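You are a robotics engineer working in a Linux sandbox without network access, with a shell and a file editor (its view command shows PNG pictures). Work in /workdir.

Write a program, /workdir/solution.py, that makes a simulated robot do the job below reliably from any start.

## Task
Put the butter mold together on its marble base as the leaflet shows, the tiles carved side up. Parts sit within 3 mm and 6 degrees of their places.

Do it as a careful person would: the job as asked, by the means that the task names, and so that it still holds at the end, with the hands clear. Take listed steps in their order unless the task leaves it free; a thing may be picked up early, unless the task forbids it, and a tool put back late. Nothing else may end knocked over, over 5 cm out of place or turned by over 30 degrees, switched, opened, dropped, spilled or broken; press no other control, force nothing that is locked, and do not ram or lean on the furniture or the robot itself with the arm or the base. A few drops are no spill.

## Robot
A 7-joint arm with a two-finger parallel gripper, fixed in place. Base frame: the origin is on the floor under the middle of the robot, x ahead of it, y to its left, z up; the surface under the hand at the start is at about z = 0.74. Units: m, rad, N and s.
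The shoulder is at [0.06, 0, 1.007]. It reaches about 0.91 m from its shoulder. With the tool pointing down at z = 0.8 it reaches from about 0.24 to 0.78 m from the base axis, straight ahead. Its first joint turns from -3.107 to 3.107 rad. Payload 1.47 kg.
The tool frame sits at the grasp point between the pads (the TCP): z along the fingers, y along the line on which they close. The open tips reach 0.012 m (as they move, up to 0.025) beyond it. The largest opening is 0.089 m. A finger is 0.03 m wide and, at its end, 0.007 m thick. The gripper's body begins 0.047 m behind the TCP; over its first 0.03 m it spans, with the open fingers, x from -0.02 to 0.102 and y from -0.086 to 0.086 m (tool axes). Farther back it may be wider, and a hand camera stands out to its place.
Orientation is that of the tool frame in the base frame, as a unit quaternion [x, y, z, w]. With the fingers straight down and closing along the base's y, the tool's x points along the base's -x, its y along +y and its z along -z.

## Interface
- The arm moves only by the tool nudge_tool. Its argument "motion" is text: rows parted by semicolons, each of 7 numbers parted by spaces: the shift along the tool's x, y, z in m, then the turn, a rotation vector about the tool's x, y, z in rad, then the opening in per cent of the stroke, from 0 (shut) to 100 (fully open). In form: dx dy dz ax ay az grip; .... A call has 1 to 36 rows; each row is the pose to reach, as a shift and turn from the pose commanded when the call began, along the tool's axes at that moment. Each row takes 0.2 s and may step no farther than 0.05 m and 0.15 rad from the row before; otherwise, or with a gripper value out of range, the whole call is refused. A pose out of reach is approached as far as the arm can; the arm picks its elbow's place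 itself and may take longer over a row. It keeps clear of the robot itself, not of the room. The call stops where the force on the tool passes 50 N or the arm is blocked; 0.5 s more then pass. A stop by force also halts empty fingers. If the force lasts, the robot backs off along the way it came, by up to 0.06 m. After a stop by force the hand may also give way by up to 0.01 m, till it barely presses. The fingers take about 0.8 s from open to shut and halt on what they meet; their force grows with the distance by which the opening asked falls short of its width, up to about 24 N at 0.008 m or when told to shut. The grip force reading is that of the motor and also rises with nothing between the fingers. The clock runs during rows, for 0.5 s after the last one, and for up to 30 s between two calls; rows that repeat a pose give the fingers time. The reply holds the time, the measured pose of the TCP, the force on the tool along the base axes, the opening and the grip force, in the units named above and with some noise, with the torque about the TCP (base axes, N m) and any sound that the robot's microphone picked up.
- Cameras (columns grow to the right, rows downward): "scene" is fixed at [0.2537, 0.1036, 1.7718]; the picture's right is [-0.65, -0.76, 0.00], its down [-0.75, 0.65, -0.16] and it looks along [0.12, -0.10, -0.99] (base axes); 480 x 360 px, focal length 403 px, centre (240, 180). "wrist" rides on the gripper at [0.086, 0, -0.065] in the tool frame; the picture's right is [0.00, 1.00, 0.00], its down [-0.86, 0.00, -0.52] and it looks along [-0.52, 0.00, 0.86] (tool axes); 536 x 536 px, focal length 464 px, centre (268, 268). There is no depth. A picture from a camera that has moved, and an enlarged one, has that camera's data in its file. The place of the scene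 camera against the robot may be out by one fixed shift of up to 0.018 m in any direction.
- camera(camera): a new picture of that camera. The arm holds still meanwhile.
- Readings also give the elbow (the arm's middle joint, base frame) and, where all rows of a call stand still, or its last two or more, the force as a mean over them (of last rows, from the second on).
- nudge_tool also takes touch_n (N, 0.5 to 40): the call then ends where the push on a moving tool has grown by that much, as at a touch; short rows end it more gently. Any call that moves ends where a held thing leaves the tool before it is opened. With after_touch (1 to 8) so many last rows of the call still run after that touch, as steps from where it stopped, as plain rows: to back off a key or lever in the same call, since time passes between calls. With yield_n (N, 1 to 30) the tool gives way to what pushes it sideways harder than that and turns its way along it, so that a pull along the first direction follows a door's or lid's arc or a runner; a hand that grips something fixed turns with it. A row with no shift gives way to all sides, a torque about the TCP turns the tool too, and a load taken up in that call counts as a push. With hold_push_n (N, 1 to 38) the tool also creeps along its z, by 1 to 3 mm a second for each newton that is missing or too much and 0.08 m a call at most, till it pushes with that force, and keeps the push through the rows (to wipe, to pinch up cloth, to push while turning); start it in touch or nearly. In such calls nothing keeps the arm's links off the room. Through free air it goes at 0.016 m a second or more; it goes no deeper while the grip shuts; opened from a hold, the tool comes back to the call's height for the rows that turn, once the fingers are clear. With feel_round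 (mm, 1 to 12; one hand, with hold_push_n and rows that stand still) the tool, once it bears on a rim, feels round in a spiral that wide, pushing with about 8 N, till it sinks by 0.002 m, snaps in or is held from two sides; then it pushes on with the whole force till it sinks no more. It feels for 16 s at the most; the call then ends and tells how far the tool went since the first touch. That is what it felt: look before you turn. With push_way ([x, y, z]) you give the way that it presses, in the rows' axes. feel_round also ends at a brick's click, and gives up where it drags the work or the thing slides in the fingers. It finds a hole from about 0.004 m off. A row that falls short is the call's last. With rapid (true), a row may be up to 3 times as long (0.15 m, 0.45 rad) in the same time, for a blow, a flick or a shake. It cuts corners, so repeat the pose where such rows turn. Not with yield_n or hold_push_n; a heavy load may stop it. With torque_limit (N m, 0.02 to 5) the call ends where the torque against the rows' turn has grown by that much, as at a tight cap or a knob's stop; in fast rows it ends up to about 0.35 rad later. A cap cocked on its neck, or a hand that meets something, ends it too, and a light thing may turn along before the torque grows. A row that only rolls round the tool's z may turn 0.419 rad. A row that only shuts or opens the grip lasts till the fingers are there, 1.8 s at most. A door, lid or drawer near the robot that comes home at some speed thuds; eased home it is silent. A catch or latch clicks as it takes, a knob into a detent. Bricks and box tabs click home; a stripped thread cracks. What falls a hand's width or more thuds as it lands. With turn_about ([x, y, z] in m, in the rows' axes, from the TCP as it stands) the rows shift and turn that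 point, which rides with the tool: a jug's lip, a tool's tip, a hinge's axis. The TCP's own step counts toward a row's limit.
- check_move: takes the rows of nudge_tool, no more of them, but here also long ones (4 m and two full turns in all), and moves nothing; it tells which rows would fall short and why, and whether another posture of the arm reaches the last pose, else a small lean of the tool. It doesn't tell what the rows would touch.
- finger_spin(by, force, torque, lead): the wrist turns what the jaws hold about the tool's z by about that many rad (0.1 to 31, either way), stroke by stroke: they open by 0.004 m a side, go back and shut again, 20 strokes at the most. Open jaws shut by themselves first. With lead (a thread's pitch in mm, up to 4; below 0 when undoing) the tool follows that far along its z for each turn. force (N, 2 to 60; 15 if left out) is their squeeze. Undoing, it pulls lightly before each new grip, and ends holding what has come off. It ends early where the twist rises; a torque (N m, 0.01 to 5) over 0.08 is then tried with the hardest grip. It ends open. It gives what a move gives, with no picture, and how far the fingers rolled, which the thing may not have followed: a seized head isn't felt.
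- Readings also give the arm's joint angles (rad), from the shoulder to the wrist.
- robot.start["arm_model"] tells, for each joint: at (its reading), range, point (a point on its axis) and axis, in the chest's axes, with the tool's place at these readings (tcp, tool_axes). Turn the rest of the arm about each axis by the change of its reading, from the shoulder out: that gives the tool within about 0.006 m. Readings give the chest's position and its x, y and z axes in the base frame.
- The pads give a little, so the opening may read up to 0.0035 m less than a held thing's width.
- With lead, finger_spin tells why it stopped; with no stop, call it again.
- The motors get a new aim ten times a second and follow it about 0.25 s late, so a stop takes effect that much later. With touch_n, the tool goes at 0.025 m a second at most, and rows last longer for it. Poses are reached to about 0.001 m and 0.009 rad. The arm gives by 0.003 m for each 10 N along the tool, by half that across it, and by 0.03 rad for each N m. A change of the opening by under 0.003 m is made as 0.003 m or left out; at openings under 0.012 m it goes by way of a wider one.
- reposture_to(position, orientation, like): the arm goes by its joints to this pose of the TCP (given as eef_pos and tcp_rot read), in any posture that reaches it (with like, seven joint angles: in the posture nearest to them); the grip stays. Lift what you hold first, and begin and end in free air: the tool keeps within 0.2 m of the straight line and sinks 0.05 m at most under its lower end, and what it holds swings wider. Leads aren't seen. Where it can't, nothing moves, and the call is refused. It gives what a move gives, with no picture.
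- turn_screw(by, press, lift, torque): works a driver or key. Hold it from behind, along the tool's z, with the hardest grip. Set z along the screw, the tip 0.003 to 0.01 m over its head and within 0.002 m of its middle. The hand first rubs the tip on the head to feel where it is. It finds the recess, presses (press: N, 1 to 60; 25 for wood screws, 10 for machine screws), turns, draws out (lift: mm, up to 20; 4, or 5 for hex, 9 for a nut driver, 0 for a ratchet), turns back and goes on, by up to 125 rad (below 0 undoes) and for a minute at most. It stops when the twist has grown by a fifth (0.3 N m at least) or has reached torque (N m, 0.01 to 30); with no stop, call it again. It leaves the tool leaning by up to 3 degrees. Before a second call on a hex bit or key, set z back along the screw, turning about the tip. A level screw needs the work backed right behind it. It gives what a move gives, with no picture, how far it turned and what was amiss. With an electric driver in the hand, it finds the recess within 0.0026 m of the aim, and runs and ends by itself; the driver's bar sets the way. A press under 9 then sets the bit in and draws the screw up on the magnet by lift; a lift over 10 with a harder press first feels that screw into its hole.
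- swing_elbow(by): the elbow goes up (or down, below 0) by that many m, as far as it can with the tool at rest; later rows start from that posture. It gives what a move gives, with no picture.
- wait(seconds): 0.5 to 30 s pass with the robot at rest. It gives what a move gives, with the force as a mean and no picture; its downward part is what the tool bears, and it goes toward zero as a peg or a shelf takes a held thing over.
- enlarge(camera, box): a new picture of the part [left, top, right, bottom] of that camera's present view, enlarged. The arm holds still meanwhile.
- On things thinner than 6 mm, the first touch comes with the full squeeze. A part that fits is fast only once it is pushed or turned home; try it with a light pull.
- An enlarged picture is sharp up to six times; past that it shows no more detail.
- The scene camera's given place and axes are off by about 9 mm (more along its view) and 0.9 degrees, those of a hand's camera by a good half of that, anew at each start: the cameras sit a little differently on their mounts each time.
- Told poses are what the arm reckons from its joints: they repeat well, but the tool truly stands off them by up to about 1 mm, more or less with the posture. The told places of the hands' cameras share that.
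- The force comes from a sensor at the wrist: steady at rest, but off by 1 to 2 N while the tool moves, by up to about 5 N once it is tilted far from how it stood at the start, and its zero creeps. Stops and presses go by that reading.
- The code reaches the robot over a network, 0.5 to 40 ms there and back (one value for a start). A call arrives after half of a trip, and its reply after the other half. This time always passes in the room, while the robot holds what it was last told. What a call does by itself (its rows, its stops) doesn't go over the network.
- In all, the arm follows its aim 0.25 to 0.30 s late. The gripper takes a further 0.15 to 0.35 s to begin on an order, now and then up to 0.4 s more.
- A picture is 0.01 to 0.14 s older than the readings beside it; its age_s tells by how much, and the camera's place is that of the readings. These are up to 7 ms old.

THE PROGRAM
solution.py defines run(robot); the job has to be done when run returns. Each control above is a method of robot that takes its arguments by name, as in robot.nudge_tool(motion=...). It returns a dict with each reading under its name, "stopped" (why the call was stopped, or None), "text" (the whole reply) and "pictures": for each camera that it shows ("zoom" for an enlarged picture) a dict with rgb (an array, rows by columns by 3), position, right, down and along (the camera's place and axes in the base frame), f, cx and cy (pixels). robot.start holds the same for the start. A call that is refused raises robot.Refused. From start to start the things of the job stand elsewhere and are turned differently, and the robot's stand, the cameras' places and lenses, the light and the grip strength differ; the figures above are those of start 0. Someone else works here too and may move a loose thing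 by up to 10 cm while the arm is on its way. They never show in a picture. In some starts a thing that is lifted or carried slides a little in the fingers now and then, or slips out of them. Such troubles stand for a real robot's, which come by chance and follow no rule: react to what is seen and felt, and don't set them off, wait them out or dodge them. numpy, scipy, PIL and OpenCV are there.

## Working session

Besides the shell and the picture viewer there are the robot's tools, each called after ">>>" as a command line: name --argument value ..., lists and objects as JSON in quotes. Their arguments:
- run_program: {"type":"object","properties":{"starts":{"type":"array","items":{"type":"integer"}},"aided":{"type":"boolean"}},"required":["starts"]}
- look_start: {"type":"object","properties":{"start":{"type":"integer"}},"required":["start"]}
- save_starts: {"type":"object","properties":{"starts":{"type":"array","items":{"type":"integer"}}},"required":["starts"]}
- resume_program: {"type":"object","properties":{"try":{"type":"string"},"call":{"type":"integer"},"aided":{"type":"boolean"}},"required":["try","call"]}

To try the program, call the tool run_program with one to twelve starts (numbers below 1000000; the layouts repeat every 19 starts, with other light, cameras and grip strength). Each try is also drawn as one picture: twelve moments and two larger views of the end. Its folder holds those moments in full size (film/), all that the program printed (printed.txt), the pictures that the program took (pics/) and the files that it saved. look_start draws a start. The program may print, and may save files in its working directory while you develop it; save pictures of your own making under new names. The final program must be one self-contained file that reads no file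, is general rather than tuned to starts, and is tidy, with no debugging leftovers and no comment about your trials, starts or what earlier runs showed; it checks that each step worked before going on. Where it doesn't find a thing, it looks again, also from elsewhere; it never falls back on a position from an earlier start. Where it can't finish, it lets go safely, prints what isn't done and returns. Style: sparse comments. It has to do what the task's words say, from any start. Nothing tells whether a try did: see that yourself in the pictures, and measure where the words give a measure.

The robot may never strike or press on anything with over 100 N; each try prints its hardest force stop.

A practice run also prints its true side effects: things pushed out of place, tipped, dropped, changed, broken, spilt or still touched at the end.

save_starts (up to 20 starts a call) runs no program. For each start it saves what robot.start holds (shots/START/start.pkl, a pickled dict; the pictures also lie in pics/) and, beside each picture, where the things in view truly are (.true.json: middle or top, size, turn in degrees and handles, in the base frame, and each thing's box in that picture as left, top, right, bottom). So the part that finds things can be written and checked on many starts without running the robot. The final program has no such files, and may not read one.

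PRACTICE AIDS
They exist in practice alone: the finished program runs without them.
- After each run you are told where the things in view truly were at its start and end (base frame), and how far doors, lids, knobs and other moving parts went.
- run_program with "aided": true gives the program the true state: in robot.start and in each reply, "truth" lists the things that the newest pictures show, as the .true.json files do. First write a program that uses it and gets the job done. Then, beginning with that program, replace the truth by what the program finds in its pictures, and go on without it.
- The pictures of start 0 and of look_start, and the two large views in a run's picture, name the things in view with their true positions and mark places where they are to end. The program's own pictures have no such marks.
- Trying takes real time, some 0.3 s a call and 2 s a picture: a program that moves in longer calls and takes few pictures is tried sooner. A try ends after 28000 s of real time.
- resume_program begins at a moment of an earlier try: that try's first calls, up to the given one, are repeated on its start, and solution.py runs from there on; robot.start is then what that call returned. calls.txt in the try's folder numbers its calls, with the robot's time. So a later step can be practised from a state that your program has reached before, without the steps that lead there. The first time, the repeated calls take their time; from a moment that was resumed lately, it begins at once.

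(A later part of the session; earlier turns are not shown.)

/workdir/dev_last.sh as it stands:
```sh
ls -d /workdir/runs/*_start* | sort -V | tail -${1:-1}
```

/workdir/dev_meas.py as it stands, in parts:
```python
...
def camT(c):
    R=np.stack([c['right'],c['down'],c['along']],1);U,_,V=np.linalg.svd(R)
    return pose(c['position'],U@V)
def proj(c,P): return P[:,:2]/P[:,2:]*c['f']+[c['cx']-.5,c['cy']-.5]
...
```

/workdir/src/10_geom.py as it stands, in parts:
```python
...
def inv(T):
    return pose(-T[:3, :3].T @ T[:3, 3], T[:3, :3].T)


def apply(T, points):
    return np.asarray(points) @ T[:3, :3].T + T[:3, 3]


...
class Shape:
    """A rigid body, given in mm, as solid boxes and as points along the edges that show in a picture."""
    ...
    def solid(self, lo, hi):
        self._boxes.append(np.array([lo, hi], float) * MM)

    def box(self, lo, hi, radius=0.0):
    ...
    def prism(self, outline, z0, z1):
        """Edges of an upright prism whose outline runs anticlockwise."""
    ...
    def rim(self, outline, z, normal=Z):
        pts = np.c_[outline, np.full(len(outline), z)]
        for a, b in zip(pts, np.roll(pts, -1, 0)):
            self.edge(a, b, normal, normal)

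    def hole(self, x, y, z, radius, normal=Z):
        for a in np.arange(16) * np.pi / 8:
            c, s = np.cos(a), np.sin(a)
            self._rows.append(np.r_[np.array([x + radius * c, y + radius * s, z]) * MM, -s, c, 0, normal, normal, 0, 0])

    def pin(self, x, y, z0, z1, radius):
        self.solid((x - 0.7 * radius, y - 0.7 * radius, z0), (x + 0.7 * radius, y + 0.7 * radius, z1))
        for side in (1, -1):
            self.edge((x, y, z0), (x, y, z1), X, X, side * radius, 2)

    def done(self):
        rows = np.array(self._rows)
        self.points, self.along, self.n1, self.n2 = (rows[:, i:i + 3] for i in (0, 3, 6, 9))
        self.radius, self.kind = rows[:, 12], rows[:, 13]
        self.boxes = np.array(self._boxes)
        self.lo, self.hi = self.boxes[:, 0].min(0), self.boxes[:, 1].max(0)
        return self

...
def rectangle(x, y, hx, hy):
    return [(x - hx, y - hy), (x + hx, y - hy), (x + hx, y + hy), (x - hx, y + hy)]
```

```bash
cd $(bash /workdir/dev_last.sh); python3 - <<'E'
exec(open('/workdir/dev_meas.py').read())
L=pickle.load(open('log.pkl','rb')); out=[]
for k,(c,T,o) in enumerate(L):
    u=np.arange(-0.13,0.13,0.00065); z=np.arange(-0.2,0.04,0.00065)
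    Zz,U=np.meshgrid(z,u,indexing='ij')
    G=np.stack([U*(k==3),U*(k<3),Zz],-1)
    uv=proj(c,apply(inv(camT(c))@T,G.reshape(-1,3))).reshape(*G.shape[:2],2).astype(np.float32)
    im=np.clip(cv2.remap(c['rgb'],uv[...,0],uv[...,1],cv2.INTER_LINEAR)*1.6,0,255).astype(np.uint8)
    for g in np.arange(-.12,.121,.02): im[::4,np.argmin(abs(u-g))]=(0,255,255) if abs(g)>1e-6 else (255,0,0)
    for g in np.arange(-.2,.04,.02): im[np.argmin(abs(z-g)),::4]=(0,255,255) if abs(g)>1e-6 else (255,0,0)
    out.append(im)
Image.fromarray(np.hstack(out)).save('/workdir/v/a.png')
E
```

```text
(no output)
```

View /workdir/v/a.png

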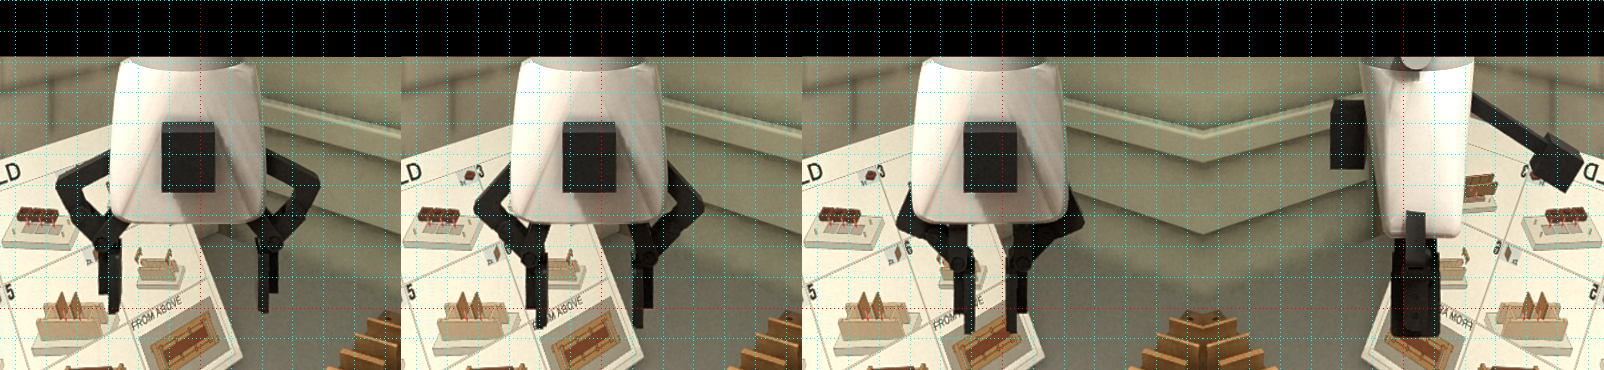

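```bash
cd /workdir; cat > src/20_parts.py <<'E'

# ---------------------------------------------------------------- the kit (mm; origin under the middle)

SLAB_TOP, RECESS_DEPTH, PITCH, PIN_X, PIN_Y, END_X, WALL = 22.0, 4.0, 47.0, 89.0, 27.5, 72.5, 48.0


def base_shape():
    s = Shape(2.5)
    s.solid((-120, -60, 0), (120, 60, SLAB_TOP - RECESS_DEPTH))
    s.rim(rectangle(0, 0, 120, 60), SLAB_TOP)
    for i in (-1, 0, 1):
        s.rim(rectangle(i * PITCH, 0, 21, 21), SLAB_TOP)
    for i in (-1, 1):
        s.solid((-120, min(21 * i, 60 * i), 0), (120, max(21 * i, 60 * i), SLAB_TOP))
        s.solid((min(68 * i, 120 * i), -60, 0), (max(68 * i, 120 * i), 60, SLAB_TOP))
        for j in (-1, 1):
            s.pin(i * PIN_X, j * PIN_Y, SLAB_TOP, SLAB_TOP + 11, 2.75)
            s.solid((i * PIN_X - 1.5, j * PIN_Y - 1.5, SLAB_TOP), (i * PIN_X + 1.5, j * PIN_Y + 1.5, SLAB_TOP + 14))
    return s.done()


def side_shape():
    """The grooves face -y."""
    s = Shape()
    grooves = [(-END_X, 4.95), (-PITCH / 2, 2.9), (PITCH / 2, 2.9), (END_X, 4.95)]
    outline = [(-99, -6.5)]
    for x, half in grooves:
        outline += [(x - half, -6.5), (x - half, -2.7), (x + half, -2.7), (x + half, -6.5)]
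    s.prism(outline + [(99, -6.5), (99, 6.5), (-99, 6.5)], 0, WALL)
    s.solid((-99, -2.7, 0), (99, 6.5, WALL))
    cuts = [-99] + [x + k * half for x, half in grooves for k in (-1, 1)] + [99]
    for x0, x1 in zip(cuts[::2], cuts[1::2]):
        s.solid((x0, -6.5, 0), (x1, 6.5, WALL))
    for i in (-1, 1):
        s.hole(i * PIN_X, 0, WALL, 3.15)
        s.hole(i * PIN_X, 0, 0, 3.15, -Z)
    return s.done()


def block_shape(x, y, z, radius, step=1.2):
    s = Shape(step)
    s.box((-x / 2, -y / 2, 0), (x / 2, y / 2, z), radius)
    return s.done()


def clamp_shape():
    s = Shape(1.2)
    s.box((-34, -6, 18), (34, 6, 30), 1.9)
    for i in (-1, 1):
        s.pin(i * PIN_Y, 0, 2, 18, 2.8)
        s.solid((i * PIN_Y - 1.5, -1.5, 0), (i * PIN_Y + 1.5, 1.5, 2))
    return s.done()


def presser_shape():
    s = Shape()
    for i in (-1, 0, 1):
        s.box((i * PITCH - 20.3, -20.3, 0), (i * PITCH + 20.3, 20.3, 40), 1.5)
    s.box((-70, -11, 40), (70, 11, 58), 4.0)
    return s.done()


def holder_shape():
    s = Shape(3.0)
    s.solid((-120, -40, 0), (120, 40, 16))
    s.rim(rectangle(0, 0, 120, 40), 16)
    return s.done()


SHAPES = {
    "base": base_shape(),
    "holder": holder_shape(),
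    "tile": block_shape(40.8, 40.8, 16, 1.0),
    "side": side_shape(),
    "end": block_shape(48.6, 9, 48, 0.8),
    "divider": block_shape(48.6, 5, 48, 0.6),
    "clamp": clamp_shape(),
    "presser": presser_shape(),
}


class Body:
    def __init__(self, kind, T):
        self.kind, self.shape, self.T, self.seated = kind, SHAPES[kind], T, False

    @property
    def centre(self):
        return apply(self.T, (self.shape.lo + self.shape.hi) / 2)

E
cat > /tmp/w.py <<'E'
exec(open('/workdir/dev_meas.py').read())
out=[]
for s,k in ((0,5),(1,7),(2,7),(4,7),(7,6),(9,5),(10,7),(12,5),(15,7),(17,6)):
    L=pickle.load(open(f'/workdir/runs/010_start{s}/log.pkl','rb'))
    allp=np.concatenate([cv2.GaussianBlur(l[1]['rgb'],(0,0),1)[:330:6,::6].reshape(-1,3) for l in L]).astype(float)+3
    br=allp[(allp[:,1]>np.percentile(allp[:,1],55))&(allp.max(1)<250)]
    ref=np.median(np.log(br/br[:,1:2]),0)
    im=np.log(cv2.GaussianBlur(L[k][1]['rgb'].astype(np.float32),(0,0),1)+3)-ref
    a=im[...,0]-im[...,1]; b=im[...,1]-im[...,2]
    w=np.clip((np.minimum(a+b,3*a)-.2)/.2,0,1)
    print(s,ref)
    out.append(np.vstack([L[k][1]['rgb'],np.repeat((w*255).astype(np.uint8)[...,None],3,2)]))
Image.fromarray(np.vstack([np.hstack(out[:5]),np.hstack(out[5:])])).resize((1500,1200),Image.LANCZOS).save('/workdir/v/a.png')
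E
python3 /tmp/w.py
```

```text
0 [ 0.09  0.   -0.12]
1 [ 0.07  0.   -0.08]
2 [ 0.05  0.   -0.11]
4 [ 0.11  0.   -0.14]
7 [ 0.09  0.   -0.12]
9 [-0.04  0.   -0.06]
10 [-0.01  0.   -0.09]
12 [ 0.06  0.   -0.1 ]
15 [ 0.14  0.   -0.12]
17 [ 0.07  0.   -0.08]
```

View /workdir/v/a.png

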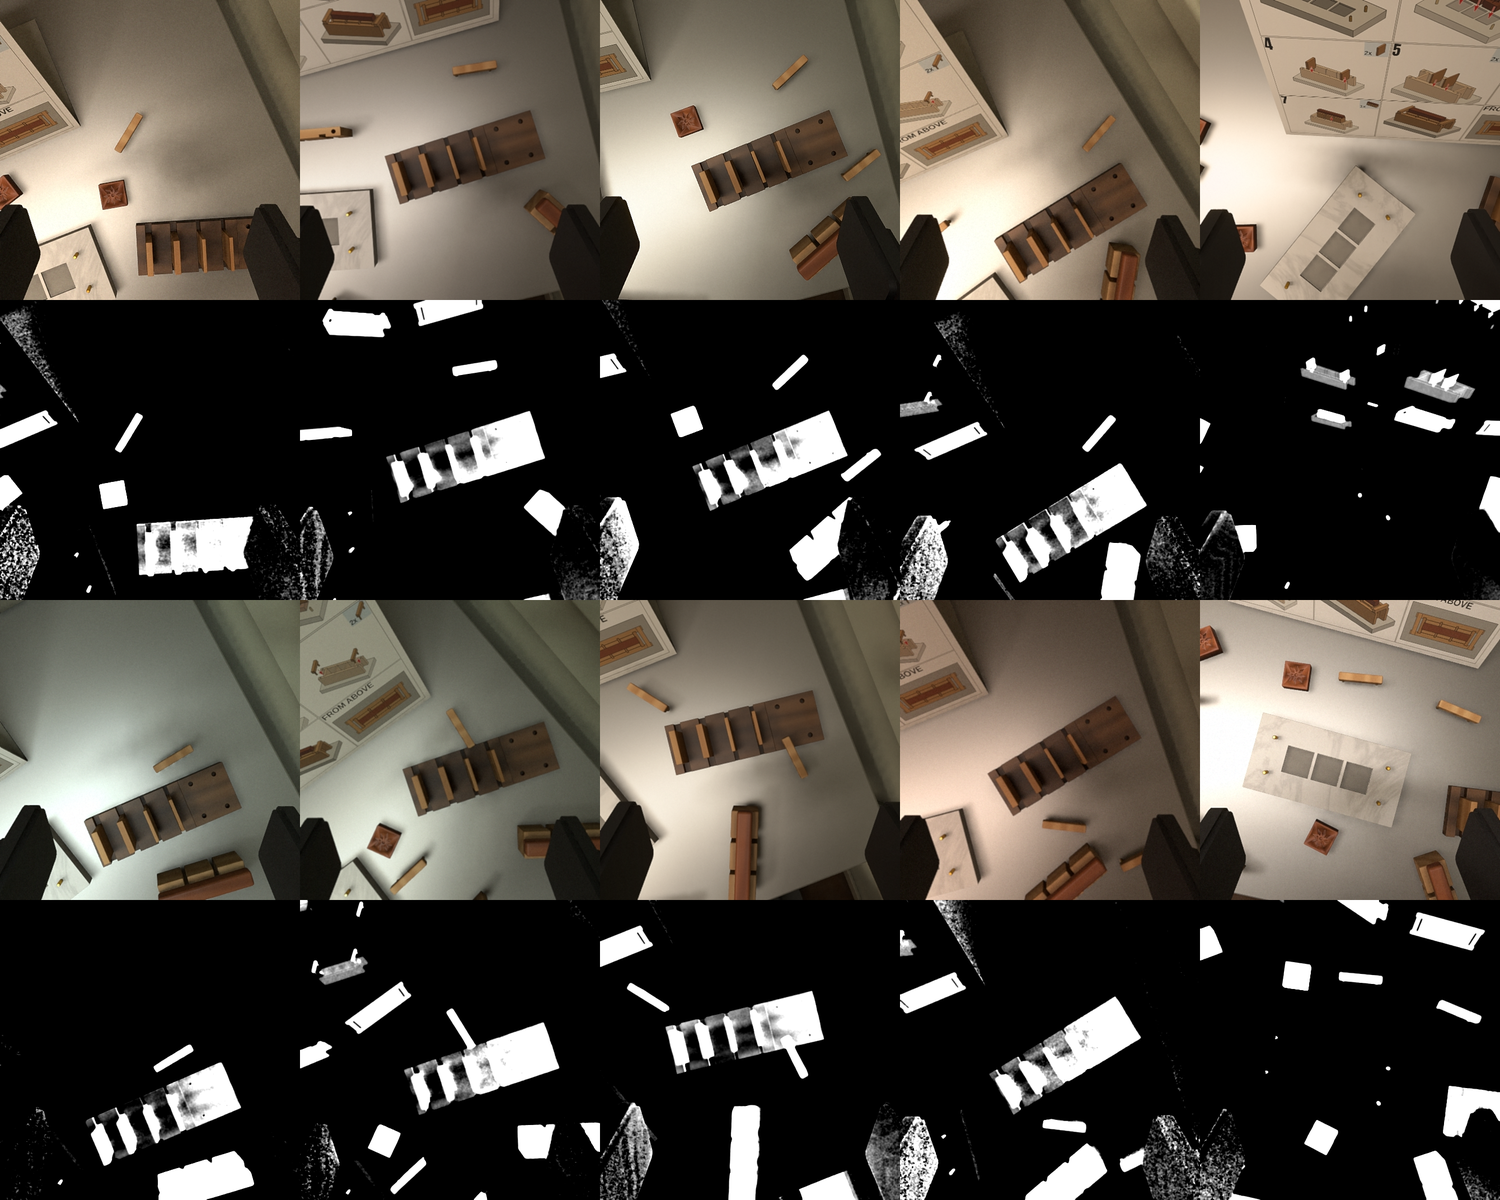

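```bash
cd /workdir; ls; ls src runs; cat src/10_geom.py
```

```text
dev_last.sh
dev_meas.py
dev_montage.py
dev_tile.py
pics
runs
shots
solution.py
src
start0
v
runs:
002_start1
003_start2
004_start2
005_start0
006_start0
007_start3
008_start4
009_start4
010_start0
010_start1
010_start10
010_start12
010_start15
010_start17
010_start2
010_start4
010_start7
010_start9
011_start15

src:
10_geom.py
20_parts.py
40_arm.py
expbase.py
"""Assembles the butter mold: model-based vision with the wrist camera, guarded insertions."""
import cv2
import numpy as np
from scipy.spatial.transform import Rotation

MM = 0.001
X, Y, Z = np.eye(3)


# ---------------------------------------------------------------- geometry

def wrap(a):
    return (a + np.pi) % (2 * np.pi) - np.pi


def rot(v):
    return cv2.Rodrigues(np.asarray(v, float))[0]


def rotvec(R):
    return Rotation.from_matrix(R).as_rotvec()


def nearest_rotation(M):
    U, _, V = np.linalg.svd(M)
    return U @ V


def pose(p=(0, 0, 0), R=None):
    T = np.eye(4)
    T[:3, 3] = p
    if R is not None:
        T[:3, :3] = R
    return T


def upright(x, y, z, yaw=0.0):
    return pose((x, y, z), rot(Z * yaw))


def inv(T):
    return pose(-T[:3, :3].T @ T[:3, 3], T[:3, :3].T)


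def apply(T, points):
    return np.asarray(points) @ T[:3, :3].T + T[:3, 3]


def twist(v):
    return pose(v[:3], rot(v[3:6]))


def untwist(T):
    return np.r_[T[:3, 3], rotvec(T[:3, :3])]


def shifted(T, d):
    return pose(T[:3, 3] + d, T[:3, :3])


def unit(v):
    return v / np.maximum(np.linalg.norm(v, axis=-1, keepdims=True), 1e-12)


def heading(T):
    return np.arctan2(T[1, 0], T[0, 0])


class Shape:
    """A rigid body, given in mm, as solid boxes and as points along the edges that show in a picture."""

    def __init__(self, step=1.7):
        self.step, self._rows, self._boxes = step, [], []

    def edge(self, a, b, n1, n2, radius=0.0, kind=0, margin=0.8):
        a, b = np.array(a, float), np.array(b, float)
        length = np.linalg.norm(b - a)
        along = (b - a) / length
        count = max(1, int(length / self.step + 0.371))
        for s in margin + (length - 2 * margin) * (np.arange(count) + 0.5) / count:
            self._rows.append(np.r_[(a + s * along) * MM, along, n1, n2, radius * MM, kind])

    def solid(self, lo, hi):
        self._boxes.append(np.array([lo, hi], float) * MM)

    def box(self, lo, hi, radius=0.0):
        self.solid(np.array(lo) + 0.3 * radius, np.array(hi) - 0.3 * radius)
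        ends = np.array([np.array(lo) + radius, np.array(hi) - radius], float)
        for k in range(3):
            i, j = (k + 1) % 3, (k + 2) % 3
            for si in (0, 1):
                for sj in (0, 1):
                    a, b = ends.copy()
                    a[i] = b[i] = ends[si, i]
                    a[j] = b[j] = ends[sj, j]
                    self.edge(a, b, np.eye(3)[i] * (2 * si - 1), np.eye(3)[j] * (2 * sj - 1), radius, int(radius > 0))

    def prism(self, outline, z0, z1):
        """Edges of an upright prism whose outline runs anticlockwise."""
        pts = np.c_[outline, np.zeros(len(outline))]
        normals = [np.cross(unit(b - a), Z) for a, b in zip(pts, np.roll(pts, -1, 0))]
        for i, (a, b) in enumerate(zip(pts, np.roll(pts, -1, 0))):
            self.edge(a + z1 * Z, b + z1 * Z, normals[i], Z)
            self.edge(a + z0 * Z, b + z0 * Z, normals[i], -Z)
            if np.cross(normals[i - 1], normals[i])[2] > 0:
                self.edge(a + z0 * Z, a + z1 * Z, normals[i - 1], normals[i])

    def rim(self, outline, z, normal=Z):
        pts = np.c_[outline, np.full(len(outline), z)]
        for a, b in zip(pts, np.roll(pts, -1, 0)):
            self.edge(a, b, normal, normal)

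    def hole(self, x, y, z, radius, normal=Z):
        for a in np.arange(16) * np.pi / 8:
            c, s = np.cos(a), np.sin(a)
            self._rows.append(np.r_[np.array([x + radius * c, y + radius * s, z]) * MM, -s, c, 0, normal, normal, 0, 0])

    def pin(self, x, y, z0, z1, radius):
        self.solid((x - 0.7 * radius, y - 0.7 * radius, z0), (x + 0.7 * radius, y + 0.7 * radius, z1))
        for side in (1, -1):
            self.edge((x, y, z0), (x, y, z1), X, X, side * radius, 2)

    def done(self):
        rows = np.array(self._rows)
        self.points, self.along, self.n1, self.n2 = (rows[:, i:i + 3] for i in (0, 3, 6, 9))
        self.radius, self.kind = rows[:, 12], rows[:, 13]
        self.boxes = np.array(self._boxes)
        self.lo, self.hi = self.boxes[:, 0].min(0), self.boxes[:, 1].max(0)
        return self

    def contour(self, eye):
        """Edge points and their directions as seen from a point in the body's own frame."""
        ray = unit(eye - self.points)
        f1, f2 = (ray * self.n1).sum(1), (ray * self.n2).sum(1)
        out = unit(np.cross(self.along, ray))
        out *= np.where((self.kind == 1) & ((out * (self.n1 + self.n2)).sum(1) < 0), -1, 1)[:, None]
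        keep = np.select([self.kind == 0, self.kind == 1], [np.maximum(f1, f2) > 0.05, f1 * f2 < 0], True)
        keep &= np.abs((ray * self.along).sum(1)) < 0.97
        return (self.points + out * self.radius[:, None])[keep], self.along[keep]

    def hides(self, eye, points, grow=0.0):
        """Which of the points lie behind this body, all in the body's own frame."""
        d = points - eye
        d = np.where(np.abs(d) < 1e-9, 1e-9, d)[:, None]
        t0, t1 = (self.boxes[:, 0] - grow - eye) / d, (self.boxes[:, 1] + grow - eye) / d
        near, far = np.minimum(t0, t1).max(2), np.maximum(t0, t1).min(2)
        return ((near < far) & (far > 0) & (near < 1 - 4 * max(grow, 0) / np.linalg.norm(d, axis=2))).any(1)


def rectangle(x, y, hx, hy):
    return [(x - hx, y - hy), (x + hx, y - hy), (x + hx, y + hy), (x - hx, y + hy)]
```

```bash
cd /workdir; cat src/20_parts.py; cat src/40_arm.py; cat dev_meas.py; cat dev_tile.py; cat dev_last.sh
```

```text
# ---------------------------------------------------------------- the kit (mm; origin under the middle)

SLAB_TOP, RECESS_DEPTH, PITCH, PIN_X, PIN_Y, END_X, WALL = 22.0, 4.0, 47.0, 89.0, 27.5, 72.5, 48.0


def base_shape():
    s = Shape(2.5)
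    s.solid((-120, -60, 0), (120, 60, SLAB_TOP - RECESS_DEPTH))
    s.rim(rectangle(0, 0, 120, 60), SLAB_TOP)
    for i in (-1, 0, 1):
        s.rim(rectangle(i * PITCH, 0, 21, 21), SLAB_TOP)
    for i in (-1, 1):
        s.solid((-120, min(21 * i, 60 * i), 0), (120, max(21 * i, 60 * i), SLAB_TOP))
        s.solid((min(68 * i, 120 * i), -60, 0), (max(68 * i, 120 * i), 60, SLAB_TOP))
        for j in (-1, 1):
            s.pin(i * PIN_X, j * PIN_Y, SLAB_TOP, SLAB_TOP + 11, 2.75)
            s.solid((i * PIN_X - 1.5, j * PIN_Y - 1.5, SLAB_TOP), (i * PIN_X + 1.5, j * PIN_Y + 1.5, SLAB_TOP + 14))
    return s.done()


def side_shape():
    """The grooves face -y."""
    s = Shape()
    grooves = [(-END_X, 4.95), (-PITCH / 2, 2.9), (PITCH / 2, 2.9), (END_X, 4.95)]
    outline = [(-99, -6.5)]
    for x, half in grooves:
        outline += [(x - half, -6.5), (x - half, -2.7), (x + half, -2.7), (x + half, -6.5)]
    s.prism(outline + [(99, -6.5), (99, 6.5), (-99, 6.5)], 0, WALL)
    s.solid((-99, -2.7, 0), (99, 6.5, WALL))
    cuts = [-99] + [x + k * half for x, half in grooves for k in (-1, 1)] + [99]
    for x0, x1 in zip(cuts[::2], cuts[1::2]):
        s.solid((x0, -6.5, 0), (x1, 6.5, WALL))
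    for i in (-1, 1):
        s.hole(i * PIN_X, 0, WALL, 3.15)
        s.hole(i * PIN_X, 0, 0, 3.15, -Z)
    return s.done()


def block_shape(x, y, z, radius, step=1.2):
    s = Shape(step)
    s.box((-x / 2, -y / 2, 0), (x / 2, y / 2, z), radius)
    return s.done()


def clamp_shape():
    s = Shape(1.2)
    s.box((-34, -6, 18), (34, 6, 30), 1.9)
    for i in (-1, 1):
        s.pin(i * PIN_Y, 0, 2, 18, 2.8)
        s.solid((i * PIN_Y - 1.5, -1.5, 0), (i * PIN_Y + 1.5, 1.5, 2))
    return s.done()


def presser_shape():
    s = Shape()
    for i in (-1, 0, 1):
        s.box((i * PITCH - 20.3, -20.3, 0), (i * PITCH + 20.3, 20.3, 40), 1.5)
    s.box((-70, -11, 40), (70, 11, 58), 4.0)
    return s.done()


def holder_shape():
    s = Shape(3.0)
    s.solid((-120, -40, 0), (120, 40, 16))
    s.rim(rectangle(0, 0, 120, 40), 16)
    return s.done()


SHAPES = {
    "base": base_shape(),
    "holder": holder_shape(),
    "tile": block_shape(40.8, 40.8, 16, 1.0),
    "side": side_shape(),
    "end": block_shape(48.6, 9, 48, 0.8),
    "divider": block_shape(48.6, 5, 48, 0.6),
    "clamp": clamp_shape(),
    "presser": presser_shape(),
}


class Body:
    def __init__(self, kind, T):
        self.kind, self.shape, self.T, self.seated = kind, SHAPES[kind], T, False

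    @property
    def centre(self):
        return apply(self.T, (self.shape.lo + self.shape.hi) / 2)


# ---------------------------------------------------------------- arm

STROKE = 0.0889
SHOULDER = np.array([0.06, 0.0])


def hand(p, yaw, lean=0.0):
    """Tool pose with the fingers down, x along yaw, the tips swung towards x by lean."""
    c, s = np.cos(yaw), np.sin(yaw)
    return pose(p, np.array([[c, s, 0], [s, -c, 0], [0, 0, -1.0]]) @ rot(Y * lean))


def hand_yaw(T):
    return np.arctan2(T[1, 0] + T[0, 1], T[0, 0] - T[1, 1])


def bearing(p):
    return np.arctan2(p[1] - SHOULDER[1], p[0] - SHOULDER[0])


def radius_of(p):
    return np.hypot(*(np.asarray(p)[:2] - SHOULDER))


def polar(angle, radius, z):
    return np.array([SHOULDER[0] + radius * np.cos(angle), SHOULDER[1] + radius * np.sin(angle), z])


class Arm:
    """Keeps track of the commanded pose and turns poses in the base frame into rows."""

    def __init__(self, robot):
        self.robot, self.reading, self.opening = robot, robot.start, STROKE
        self.aim = self.measured()
        model = robot.start["arm_model"]
        chest = np.array(robot.start["chest position"])
        self.q0, self.limits = np.array(model["at"]), np.array(model["range"])
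        self.pivots, self.axes = np.array(model["point"]) + chest, unit(np.array(model["axis"]))
        self.tool0 = pose(model["tcp"] + chest, nearest_rotation(np.array(model["tool_axes"]).T))

    def measured(self):
        return pose(self.reading["eef_pos"], Rotation.from_quat(self.reading["tcp_rot"]).as_matrix())

    @property
    def width(self):
        return self.reading["grip_width"]

    @property
    def force(self):
        return np.array(self.reading["force"])

    def forward(self, q):
        T, axes, pivots = np.eye(4), [], []
        for axis, pivot, angle in zip(self.axes, self.pivots, q - self.q0):
            axes.append(T[:3, :3] @ axis)
            pivots.append(apply(T, pivot))
            R = rot(axis * angle)
            T = T @ pose(pivot - R @ pivot, R)
        T = T @ self.tool0
        return T, np.vstack([np.cross(axes, T[:3, 3] - pivots).T, np.array(axes).T])

    def joints(self, T):
        """Elbow-up joint angles for a tool pose, or None where it is out of reach."""
        angle = bearing(T[:3, 3] - 0.15 * T[:3, 2])
        q = np.array([angle, 0.3, 0.0, 1.9, 0.0, 0.9, wrap(angle - hand_yaw(T))])
        free = [0, 1, 3, 4, 5, 6]
        for _ in range(30):
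            now, J = self.forward(q)
            error = np.r_[T[:3, 3] - now[:3, 3], rotvec(T[:3, :3] @ now[:3, :3].T)]
            if np.abs(error).max() < 3e-4:
                q[6] = wrap(q[6])
                return q if np.all((q > self.limits[:, 0]) & (q < self.limits[:, 1])) else None
            J = J[:, free]
            step = J.T @ np.linalg.solve(J @ J.T + 2e-5 * np.eye(6), error)
            q[free] += step * min(1, 0.4 / np.abs(step).max())
        return None

    def send(self, path, **options):
        """Run through the poses; returns why the arm stopped early, or None."""
        percent = np.clip(100 * self.opening / STROKE, 0, 100)
        for i in range(0, len(path), 36):
            part = path[i:i + 36]
            rows = (" ".join("%.6f" % v for v in untwist(inv(self.aim) @ T)) + " %.1f" % percent for T in part)
            self.reading = self.robot.nudge_tool(motion="; ".join(rows), **options)
            self.aim = part[-1]
            if self.reading["stopped"]:
                self.aim = self.measured()
                return self.reading["stopped"]
        return None

    def between(self, A, B, step):
        d = untwist(inv(A) @ B)
        count = int(max(np.linalg.norm(d[:3]) / step, np.linalg.norm(d[3:]) / 0.13)) + 1
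        return [A @ twist(d * k / count) for k in range(1, count + 1)]

    def line(self, T, step=0.03, **options):
        return self.send(self.between(self.aim, T, step), **options)

    def sweep(self, A, B):
        """Poses along an arc about the shoulder, the wrist turning the way that its joint allows."""
        a0, a1 = bearing(A[:3, 3]), bearing(B[:3, 3])
        y0, y1 = hand_yaw(A), hand_yaw(B)
        q = self.joints(B)
        roll = wrap(a1 - y1) if q is None else q[6]
        turn = a1 - a0 - roll + self.reading["joint angles"][6]
        turn += wrap(y1 - y0 - turn)
        t0, t1 = (rotvec(hand(0, y)[:3, :3].T @ T[:3, :3]) for y, T in ((y0, A), (y1, B)))
        r0, r1 = radius_of(A[:3, 3]), radius_of(B[:3, 3])
        length = np.linalg.norm([(a1 - a0) * max(r0, r1), r1 - r0, B[2, 3] - A[2, 3]])
        count = int(max(length / 0.04, (abs(turn) + np.linalg.norm(t1 - t0)) / 0.14)) + 1
        return [hand(polar(a0 + (a1 - a0) * u, r0 + (r1 - r0) * u, A[2, 3] + (B[2, 3] - A[2, 3]) * u), y0 + turn * u)
                @ twist(np.r_[0, 0, 0, t0 + (t1 - t0) * u]) for u in np.arange(1, count + 1) / count]

    def grip(self, opening):
        self.opening = opening
        self.send([self.aim])

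import sys,pickle,numpy as np,cv2
exec(open('/workdir/src/10_geom.py').read())
from scipy.optimize import least_squares
from PIL import Image
np.set_printoptions(precision=2,suppress=True,linewidth=200)
def camT(c):
    R=np.stack([c['right'],c['down'],c['along']],1);U,_,V=np.linalg.svd(R)
    return pose(c['position'],U@V)
def proj(c,P): return P[:,:2]/P[:,2:]*c['f']+[c['cx']-.5,c['cy']-.5]
def match(c,uv,nrm,L,sig):
    if 'im' not in c: c['im']=cv2.GaussianBlur(c['rgb'].astype(np.float32),(0,0),0.7)
    k=np.arange(-L,L+.01,.5); tg=np.c_[-nrm[:,1],nrm[:,0]]
    pr=0
    for s in(-1.5,0,1.5):
        q=(uv[:,None]+nrm[:,None]*k[None,:,None]+s*tg[:,None]).astype(np.float32)
        pr=pr+cv2.remap(c['im'],q[...,0],q[...,1],cv2.INTER_LINEAR,borderMode=cv2.BORDER_REPLICATE)/3
    g=np.linalg.norm(pr[:,2:]-pr[:,:-2],axis=2)/(pr[:,1:-1].mean(2)+20); k=k[1:-1]
    pk=(g[:,1:-1]>=g[:,2:])&(g[:,1:-1]>g[:,:-2])&(g[:,1:-1]>.03)
    sc=pk*np.minimum(g[:,1:-1],.2)*np.exp(-k[1:-1]**2/2/sig**2)
    j=sc.argmax(1)+1;i=np.arange(len(j))
    a,b,cc=g[i,j-1],g[i,j],g[i,j+1]
    off=k[j]+.25*(a-cc)/np.minimum(a-2*b+cc,-1e-9)
    return off,sc.max(1)>0.003
def vis(shape,T,c):
    eye=inv(T)[:3,3]; P,D=shape.contour(eye)
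    ok=~shape.hides(eye,P,-0.00015)
    Pc=apply(T,P); uv=proj(c,Pc); t=unit(proj(c,apply(T,P+D*1e-4))-uv)
    ok&=(Pc[:,2]>.02)&(uv>4).all(1)&(uv<531).all(1)
    if c['f']<500: ok&=~((uv[:,1]>370)&((uv[:,0]<100)|(uv[:,0]>430)))
    return ok,uv,np.c_[-t[:,1],t[:,0]]
def draw(c,shape,T,s=2):
    ok,uv,_=vis(shape,T,c); im=cv2.resize(c['rgb'],None,fx=s,fy=s,interpolation=cv2.INTER_CUBIC)
    im=np.clip(im*1.5,0,255).astype(np.uint8)
    for p in uv[ok]: cv2.circle(im,tuple(int(v) for v in (((p+.5)*s-.5)*16).round()),14,(0,255,255),-1,cv2.LINE_AA,4)
    return im
def bundle(make,P0,free,views,Ts,sched=((14,8),(10,5),(6,3),(4,2),(3,1.5),(3,1.2)),prior=None):
    """Ts: object pose in each camera; free per view 6 dof (with an optional prior), shared dimensions"""
    P=dict(P0); Ts=list(Ts); T00=list(Ts)
    for it,(L,sig) in enumerate(sched):
        fr=free if it>0 else []
        sh=make(P); shs=[make({**P,k:P[k]+1e-3}) for k in fr]
        H=np.zeros((len(fr)+6*len(views),)*2); b=np.zeros(len(H)); allr=[]
        for v,(c,T) in enumerate(zip(views,Ts)):
            z=c['f']/464
            ok,uv,n=vis(sh,T,c); off,good=match(c,uv[ok],n[ok],np.ceil(L*z**.7),sig*z**.7)
            idx=np.flatnonzero(ok)[good]; off=off[good]; n=n[idx]
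            eye=inv(T)[:3,3]; Pp=sh.contour(eye)[0][idx]
            J=np.zeros((len(idx),len(H)))
            for j,s2 in enumerate(shs):
                J[:,j]=((proj(c,apply(T,s2.contour(eye)[0][idx]))-uv[idx])*n).sum(1)/1e-3
            for j in range(6):
                J[:,len(fr)+6*v+j]=((proj(c,apply(T@twist(np.eye(6)[j]*1e-6),Pp))-uv[idx])*n).sum(1)/1e-6
            w=1/(1+(off/(sig*.3*z**.7))**2)
            H+=J.T@(J*w[:,None]); b+=J.T@(w*off); allr.append(off)
            if prior is not None:
                sl=slice(len(fr)+6*v,len(fr)+6*v+6); W=np.diag(4/np.array(prior)**2)
                H[sl,sl]+=W; b[sl]+=W@untwist(inv(T)@T00[v])
        H[np.arange(len(fr)),np.arange(len(fr))]+=3
        x=np.linalg.solve(H+1e-6*np.eye(len(H)),b)
        for j,k in enumerate(fr): P[k]+=x[j]
        Ts=[T@twist(x[len(fr)+6*v:][:6]) for v,T in enumerate(Ts)]
    print({k:round(float(v),2) for k,v in P.items()},'med res',np.array([np.median(abs(r)) for r in allr]))
    return P,Ts
def mk_base(p):
    s=Shape(); h=p['h']
    s.box((-p['L'],-p['W'],-h),(p['L'],p['W'],0))
    for i in(-1,0,1): s.rim(rectangle(i*p['pitch'],0,p['rx'],p['ry']),0)
    for i in(-1,1):
        for j in(-1,1): s.pin(i*p['px'],j*p['py'],0.5,10,p['pr'])
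    return s.done()
import sys,numpy as np
from PIL import Image
out,cols=sys.argv[1],int(sys.argv[2])
im=[np.array(Image.open(x).convert('RGB')) for x in sys.argv[3:]]
H=max(i.shape[0] for i in im);W=max(i.shape[1] for i in im)
im=[np.pad(i,((0,H-i.shape[0]),(0,W-i.shape[1]),(0,0))) for i in im]
while len(im)%cols: im.append(np.zeros_like(im[0]))
Image.fromarray(np.vstack([np.hstack(im[i:i+cols]) for i in range(0,len(im),cols)])).save(out)
ls -d /workdir/runs/*_start* | sort -V | tail -${1:-1}
```

View /workdir/start0/pics/000_scene.png

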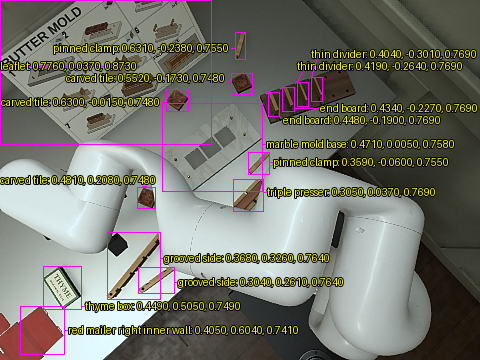

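```bash
cd /workdir; cat solution.py | tail -40; ls runs/010_start0/pics runs/008_start4/pics | head -80; python3 dev_tile.py v/s0.png 3 runs/010_start0/pics/*wrist*.png; cat shots/0/pics/000_scene.true.json | head -c 2500
```

```text
        d = untwist(inv(A) @ B)
        count = int(max(np.linalg.norm(d[:3]) / step, np.linalg.norm(d[3:]) / 0.13)) + 1
        return [A @ twist(d * k / count) for k in range(1, count + 1)]

    def line(self, T, step=0.03, **options):
        return self.send(self.between(self.aim, T, step), **options)

    def sweep(self, A, B):
        """Poses along an arc about the shoulder, the wrist turning the way that its joint allows."""
        a0, a1 = bearing(A[:3, 3]), bearing(B[:3, 3])
        y0, y1 = hand_yaw(A), hand_yaw(B)
        q = self.joints(B)
        roll = wrap(a1 - y1) if q is None else q[6]
        turn = a1 - a0 - roll + self.reading["joint angles"][6]
        turn += wrap(y1 - y0 - turn)
        t0, t1 = (rotvec(hand(0, y)[:3, :3].T @ T[:3, :3]) for y, T in ((y0, A), (y1, B)))
        r0, r1 = radius_of(A[:3, 3]), radius_of(B[:3, 3])
        length = np.linalg.norm([(a1 - a0) * max(r0, r1), r1 - r0, B[2, 3] - A[2, 3]])
        count = int(max(length / 0.04, (abs(turn) + np.linalg.norm(t1 - t0)) / 0.14)) + 1
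        return [hand(polar(a0 + (a1 - a0) * u, r0 + (r1 - r0) * u, A[2, 3] + (B[2, 3] - A[2, 3]) * u), y0 + turn * u)
                @ twist(np.r_[0, 0, 0, t0 + (t1 - t0) * u]) for u in np.arange(1, count + 1) / count]

    def grip(self, opening):
        self.opening = opening
        self.send([self.aim])

import pickle
def run(robot):
    a=Arm(robot); log=[]
    sc=robot.start['pictures']['scene']
    P=np.array([0.17,0.46,1.05])
    for yaw,ops in((0.,(0.0889,0.055,0.02)),(np.pi/2,(0.02,))):
        T=hand(P,yaw); a.send(a.sweep(a.aim,T))
        for o in ops:
            a.grip(o)
            d=P+[0,0,0.085]-sc['position']; u=np.array([d@sc['right'],d@sc['down']])/(d@sc['along'])*sc['f']+[240,180]
            u[1]=max(u[1],90)
            p=robot.enlarge(camera='scene',box=[int(u[0]-120),int(u[1]-90),int(u[0]+120),int(u[1]+90)])['pictures']['zoom']
            log.append((p,T,o))
    pickle.dump(log,open('log.pkl','wb'))
runs/008_start4/pics:
000_scene.json
000_scene.png
000_wrist.json
000_wrist.png
006_wrist.json
006_wrist.png
008_wrist.json
008_wrist.png
011_wrist.json
011_wrist.png
013_wrist.json
013_wrist.png
015_wrist.json
015_wrist.png
018_wrist.json
018_wrist.png
020_wrist.json
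020_wrist.png
023_wrist.json
023_wrist.png
025_wrist.json
025_wrist.png
028_wrist.json
028_wrist.png
030_wrist.json
030_wrist.png
033_wrist.json
033_wrist.png
035_wrist.json
035_wrist.png
038_wrist.json
038_wrist.png
039_zoom.json
039_zoom.png
041_wrist.json
041_wrist.png
042_zoom.json
042_zoom.png
045_wrist.json
045_wrist.png
046_zoom.json
046_zoom.png
048_wrist.json
048_wrist.png
049_zoom.json
049_zoom.png
055_wrist.json
055_wrist.png
056_zoom.json
056_zoom.png
059_wrist.json
059_wrist.png
060_zoom.json
060_zoom.png
062_wrist.json
062_wrist.png
063_zoom.json
063_zoom.png
066_wrist.json
066_wrist.png
067_zoom.json
067_zoom.png
073_wrist.json
073_wrist.png
076_wrist.json
076_wrist.png
078_wrist.json
078_wrist.png
081_wrist.json
081_wrist.png
084_wrist.json
084_wrist.png
085_zoom.json
085_zoom.png
087_wrist.json
087_wrist.png
088_zoom.json
088_zoom.png
091_wrist.json
{"time_s": 0.0, "things": [{"name": "marble mold base", "centre": [0.471, 0.005, 0.758], "size": [0.24, 0.12, 0.036], "yaw": -94.0, "tilt": 0, "foot_top_z": [0.74, 0.776], "box": [162, 103, 262, 191]}, {"name": "carved tile", "centre": [0.552, -0.173, 0.748], "size": [0.041, 0.041, 0.016], "yaw": 75.0, "tilt": 0, "foot_top_z": [0.74, 0.756], "box": [231, 73, 252, 94]}, {"name": "carved tile", "centre": [0.481, 0.208, 0.748], "size": [0.041, 0.041, 0.016], "yaw": 116.0, "tilt": 0, "foot_top_z": [0.74, 0.756], "box": [137, 187, 155, 208]}, {"name": "carved tile", "centre": [0.63, -0.015, 0.748], "size": [0.041, 0.041, 0.016], "yaw": 13.0, "tilt": 0, "foot_top_z": [0.74, 0.756], "box": [166, 89, 188, 111]}, {"name": "grooved side", "centre": [0.368, 0.326, 0.764], "size": [0.198, 0.013, 0.048], "yaw": -80.0, "tilt": 0, "foot_top_z": [0.74, 0.788], "box": [107, 232, 160, 299]}, {"name": "grooved side", "centre":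 [0.304, 0.261, 0.764], "size": [0.198, 0.013, 0.048], "yaw": 84.0, "tilt": 0, "foot_top_z": [0.74, 0.788], "box": [138, 267, 174, 293]}, {"name": "end board", "centre": [0.448, -0.19, 0.769], "size": [0.009, 0.049, 0.048], "yaw": -112.0, "tilt": 0, "foot_top_z": [0.745, 0.793], "box": [268, 92, 279, 116]}, {"name": "end board", "centre": [0.434, -0.227, 0.769], "size": [0.009, 0.049, 0.048], "yaw": -112.0, "tilt": 0, "foot_top_z": [0.745, 0.793], "box": [282, 87, 294, 111]}, {"name": "thin divider", "centre": [0.419, -0.264, 0.769], "size": [0.005, 0.049, 0.048], "yaw": -112.0, "tilt": 0, "foot_top_z": [0.745, 0.793], "box": [297, 82, 308, 106]}, {"name": "thin divider", "centre": [0.404, -0.301, 0.769], "size": [0.005, 0.049, 0.048], "yaw": -112.0, "tilt": 0, "foot_top_z": [0.745, 0.793], "box": [311, 77, 322, 101]}, {"name": "pinned clamp", "centre": [0.359, -0.06, 0.755], "size": [0.012, 0.068, 0.03], "yaw": -175.0, "tilt": 0, "foot_top_z": [0.74, 0.77], "box": [248, 152, 269, 174]}, {"name": "pinned clamp", "centre": [0.631, -0.238, 0.755], "size": [0.012, 0.068, 0.03], "yaw": -146.0, "tilt": 0, "foot_top_z": [0.74, 0.77], "box": [235, 32, 245, 59]}, {"name": "triple presser", "centre": [0.305, 0.037, 0.769], "size": [0.14, 0.041, 0.058], "yaw": 95.0, "tilt": 0, "foot_top_z": [0.74, 0.798], "box": [233, 179, 263, 211]}, {"name": "thyme box", "centre": [0.449, 0.505, 0.749], "size": [0.09, 0.048, 0.018], "yaw": 175.0, "tilt": 0, "foot_top_z": [0.74, 0.758], "box": [43, 266, 81, 309]}, {"name": "leaflet", "centre": [0.776, 0.037, 0.873], "size": [0.4
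```

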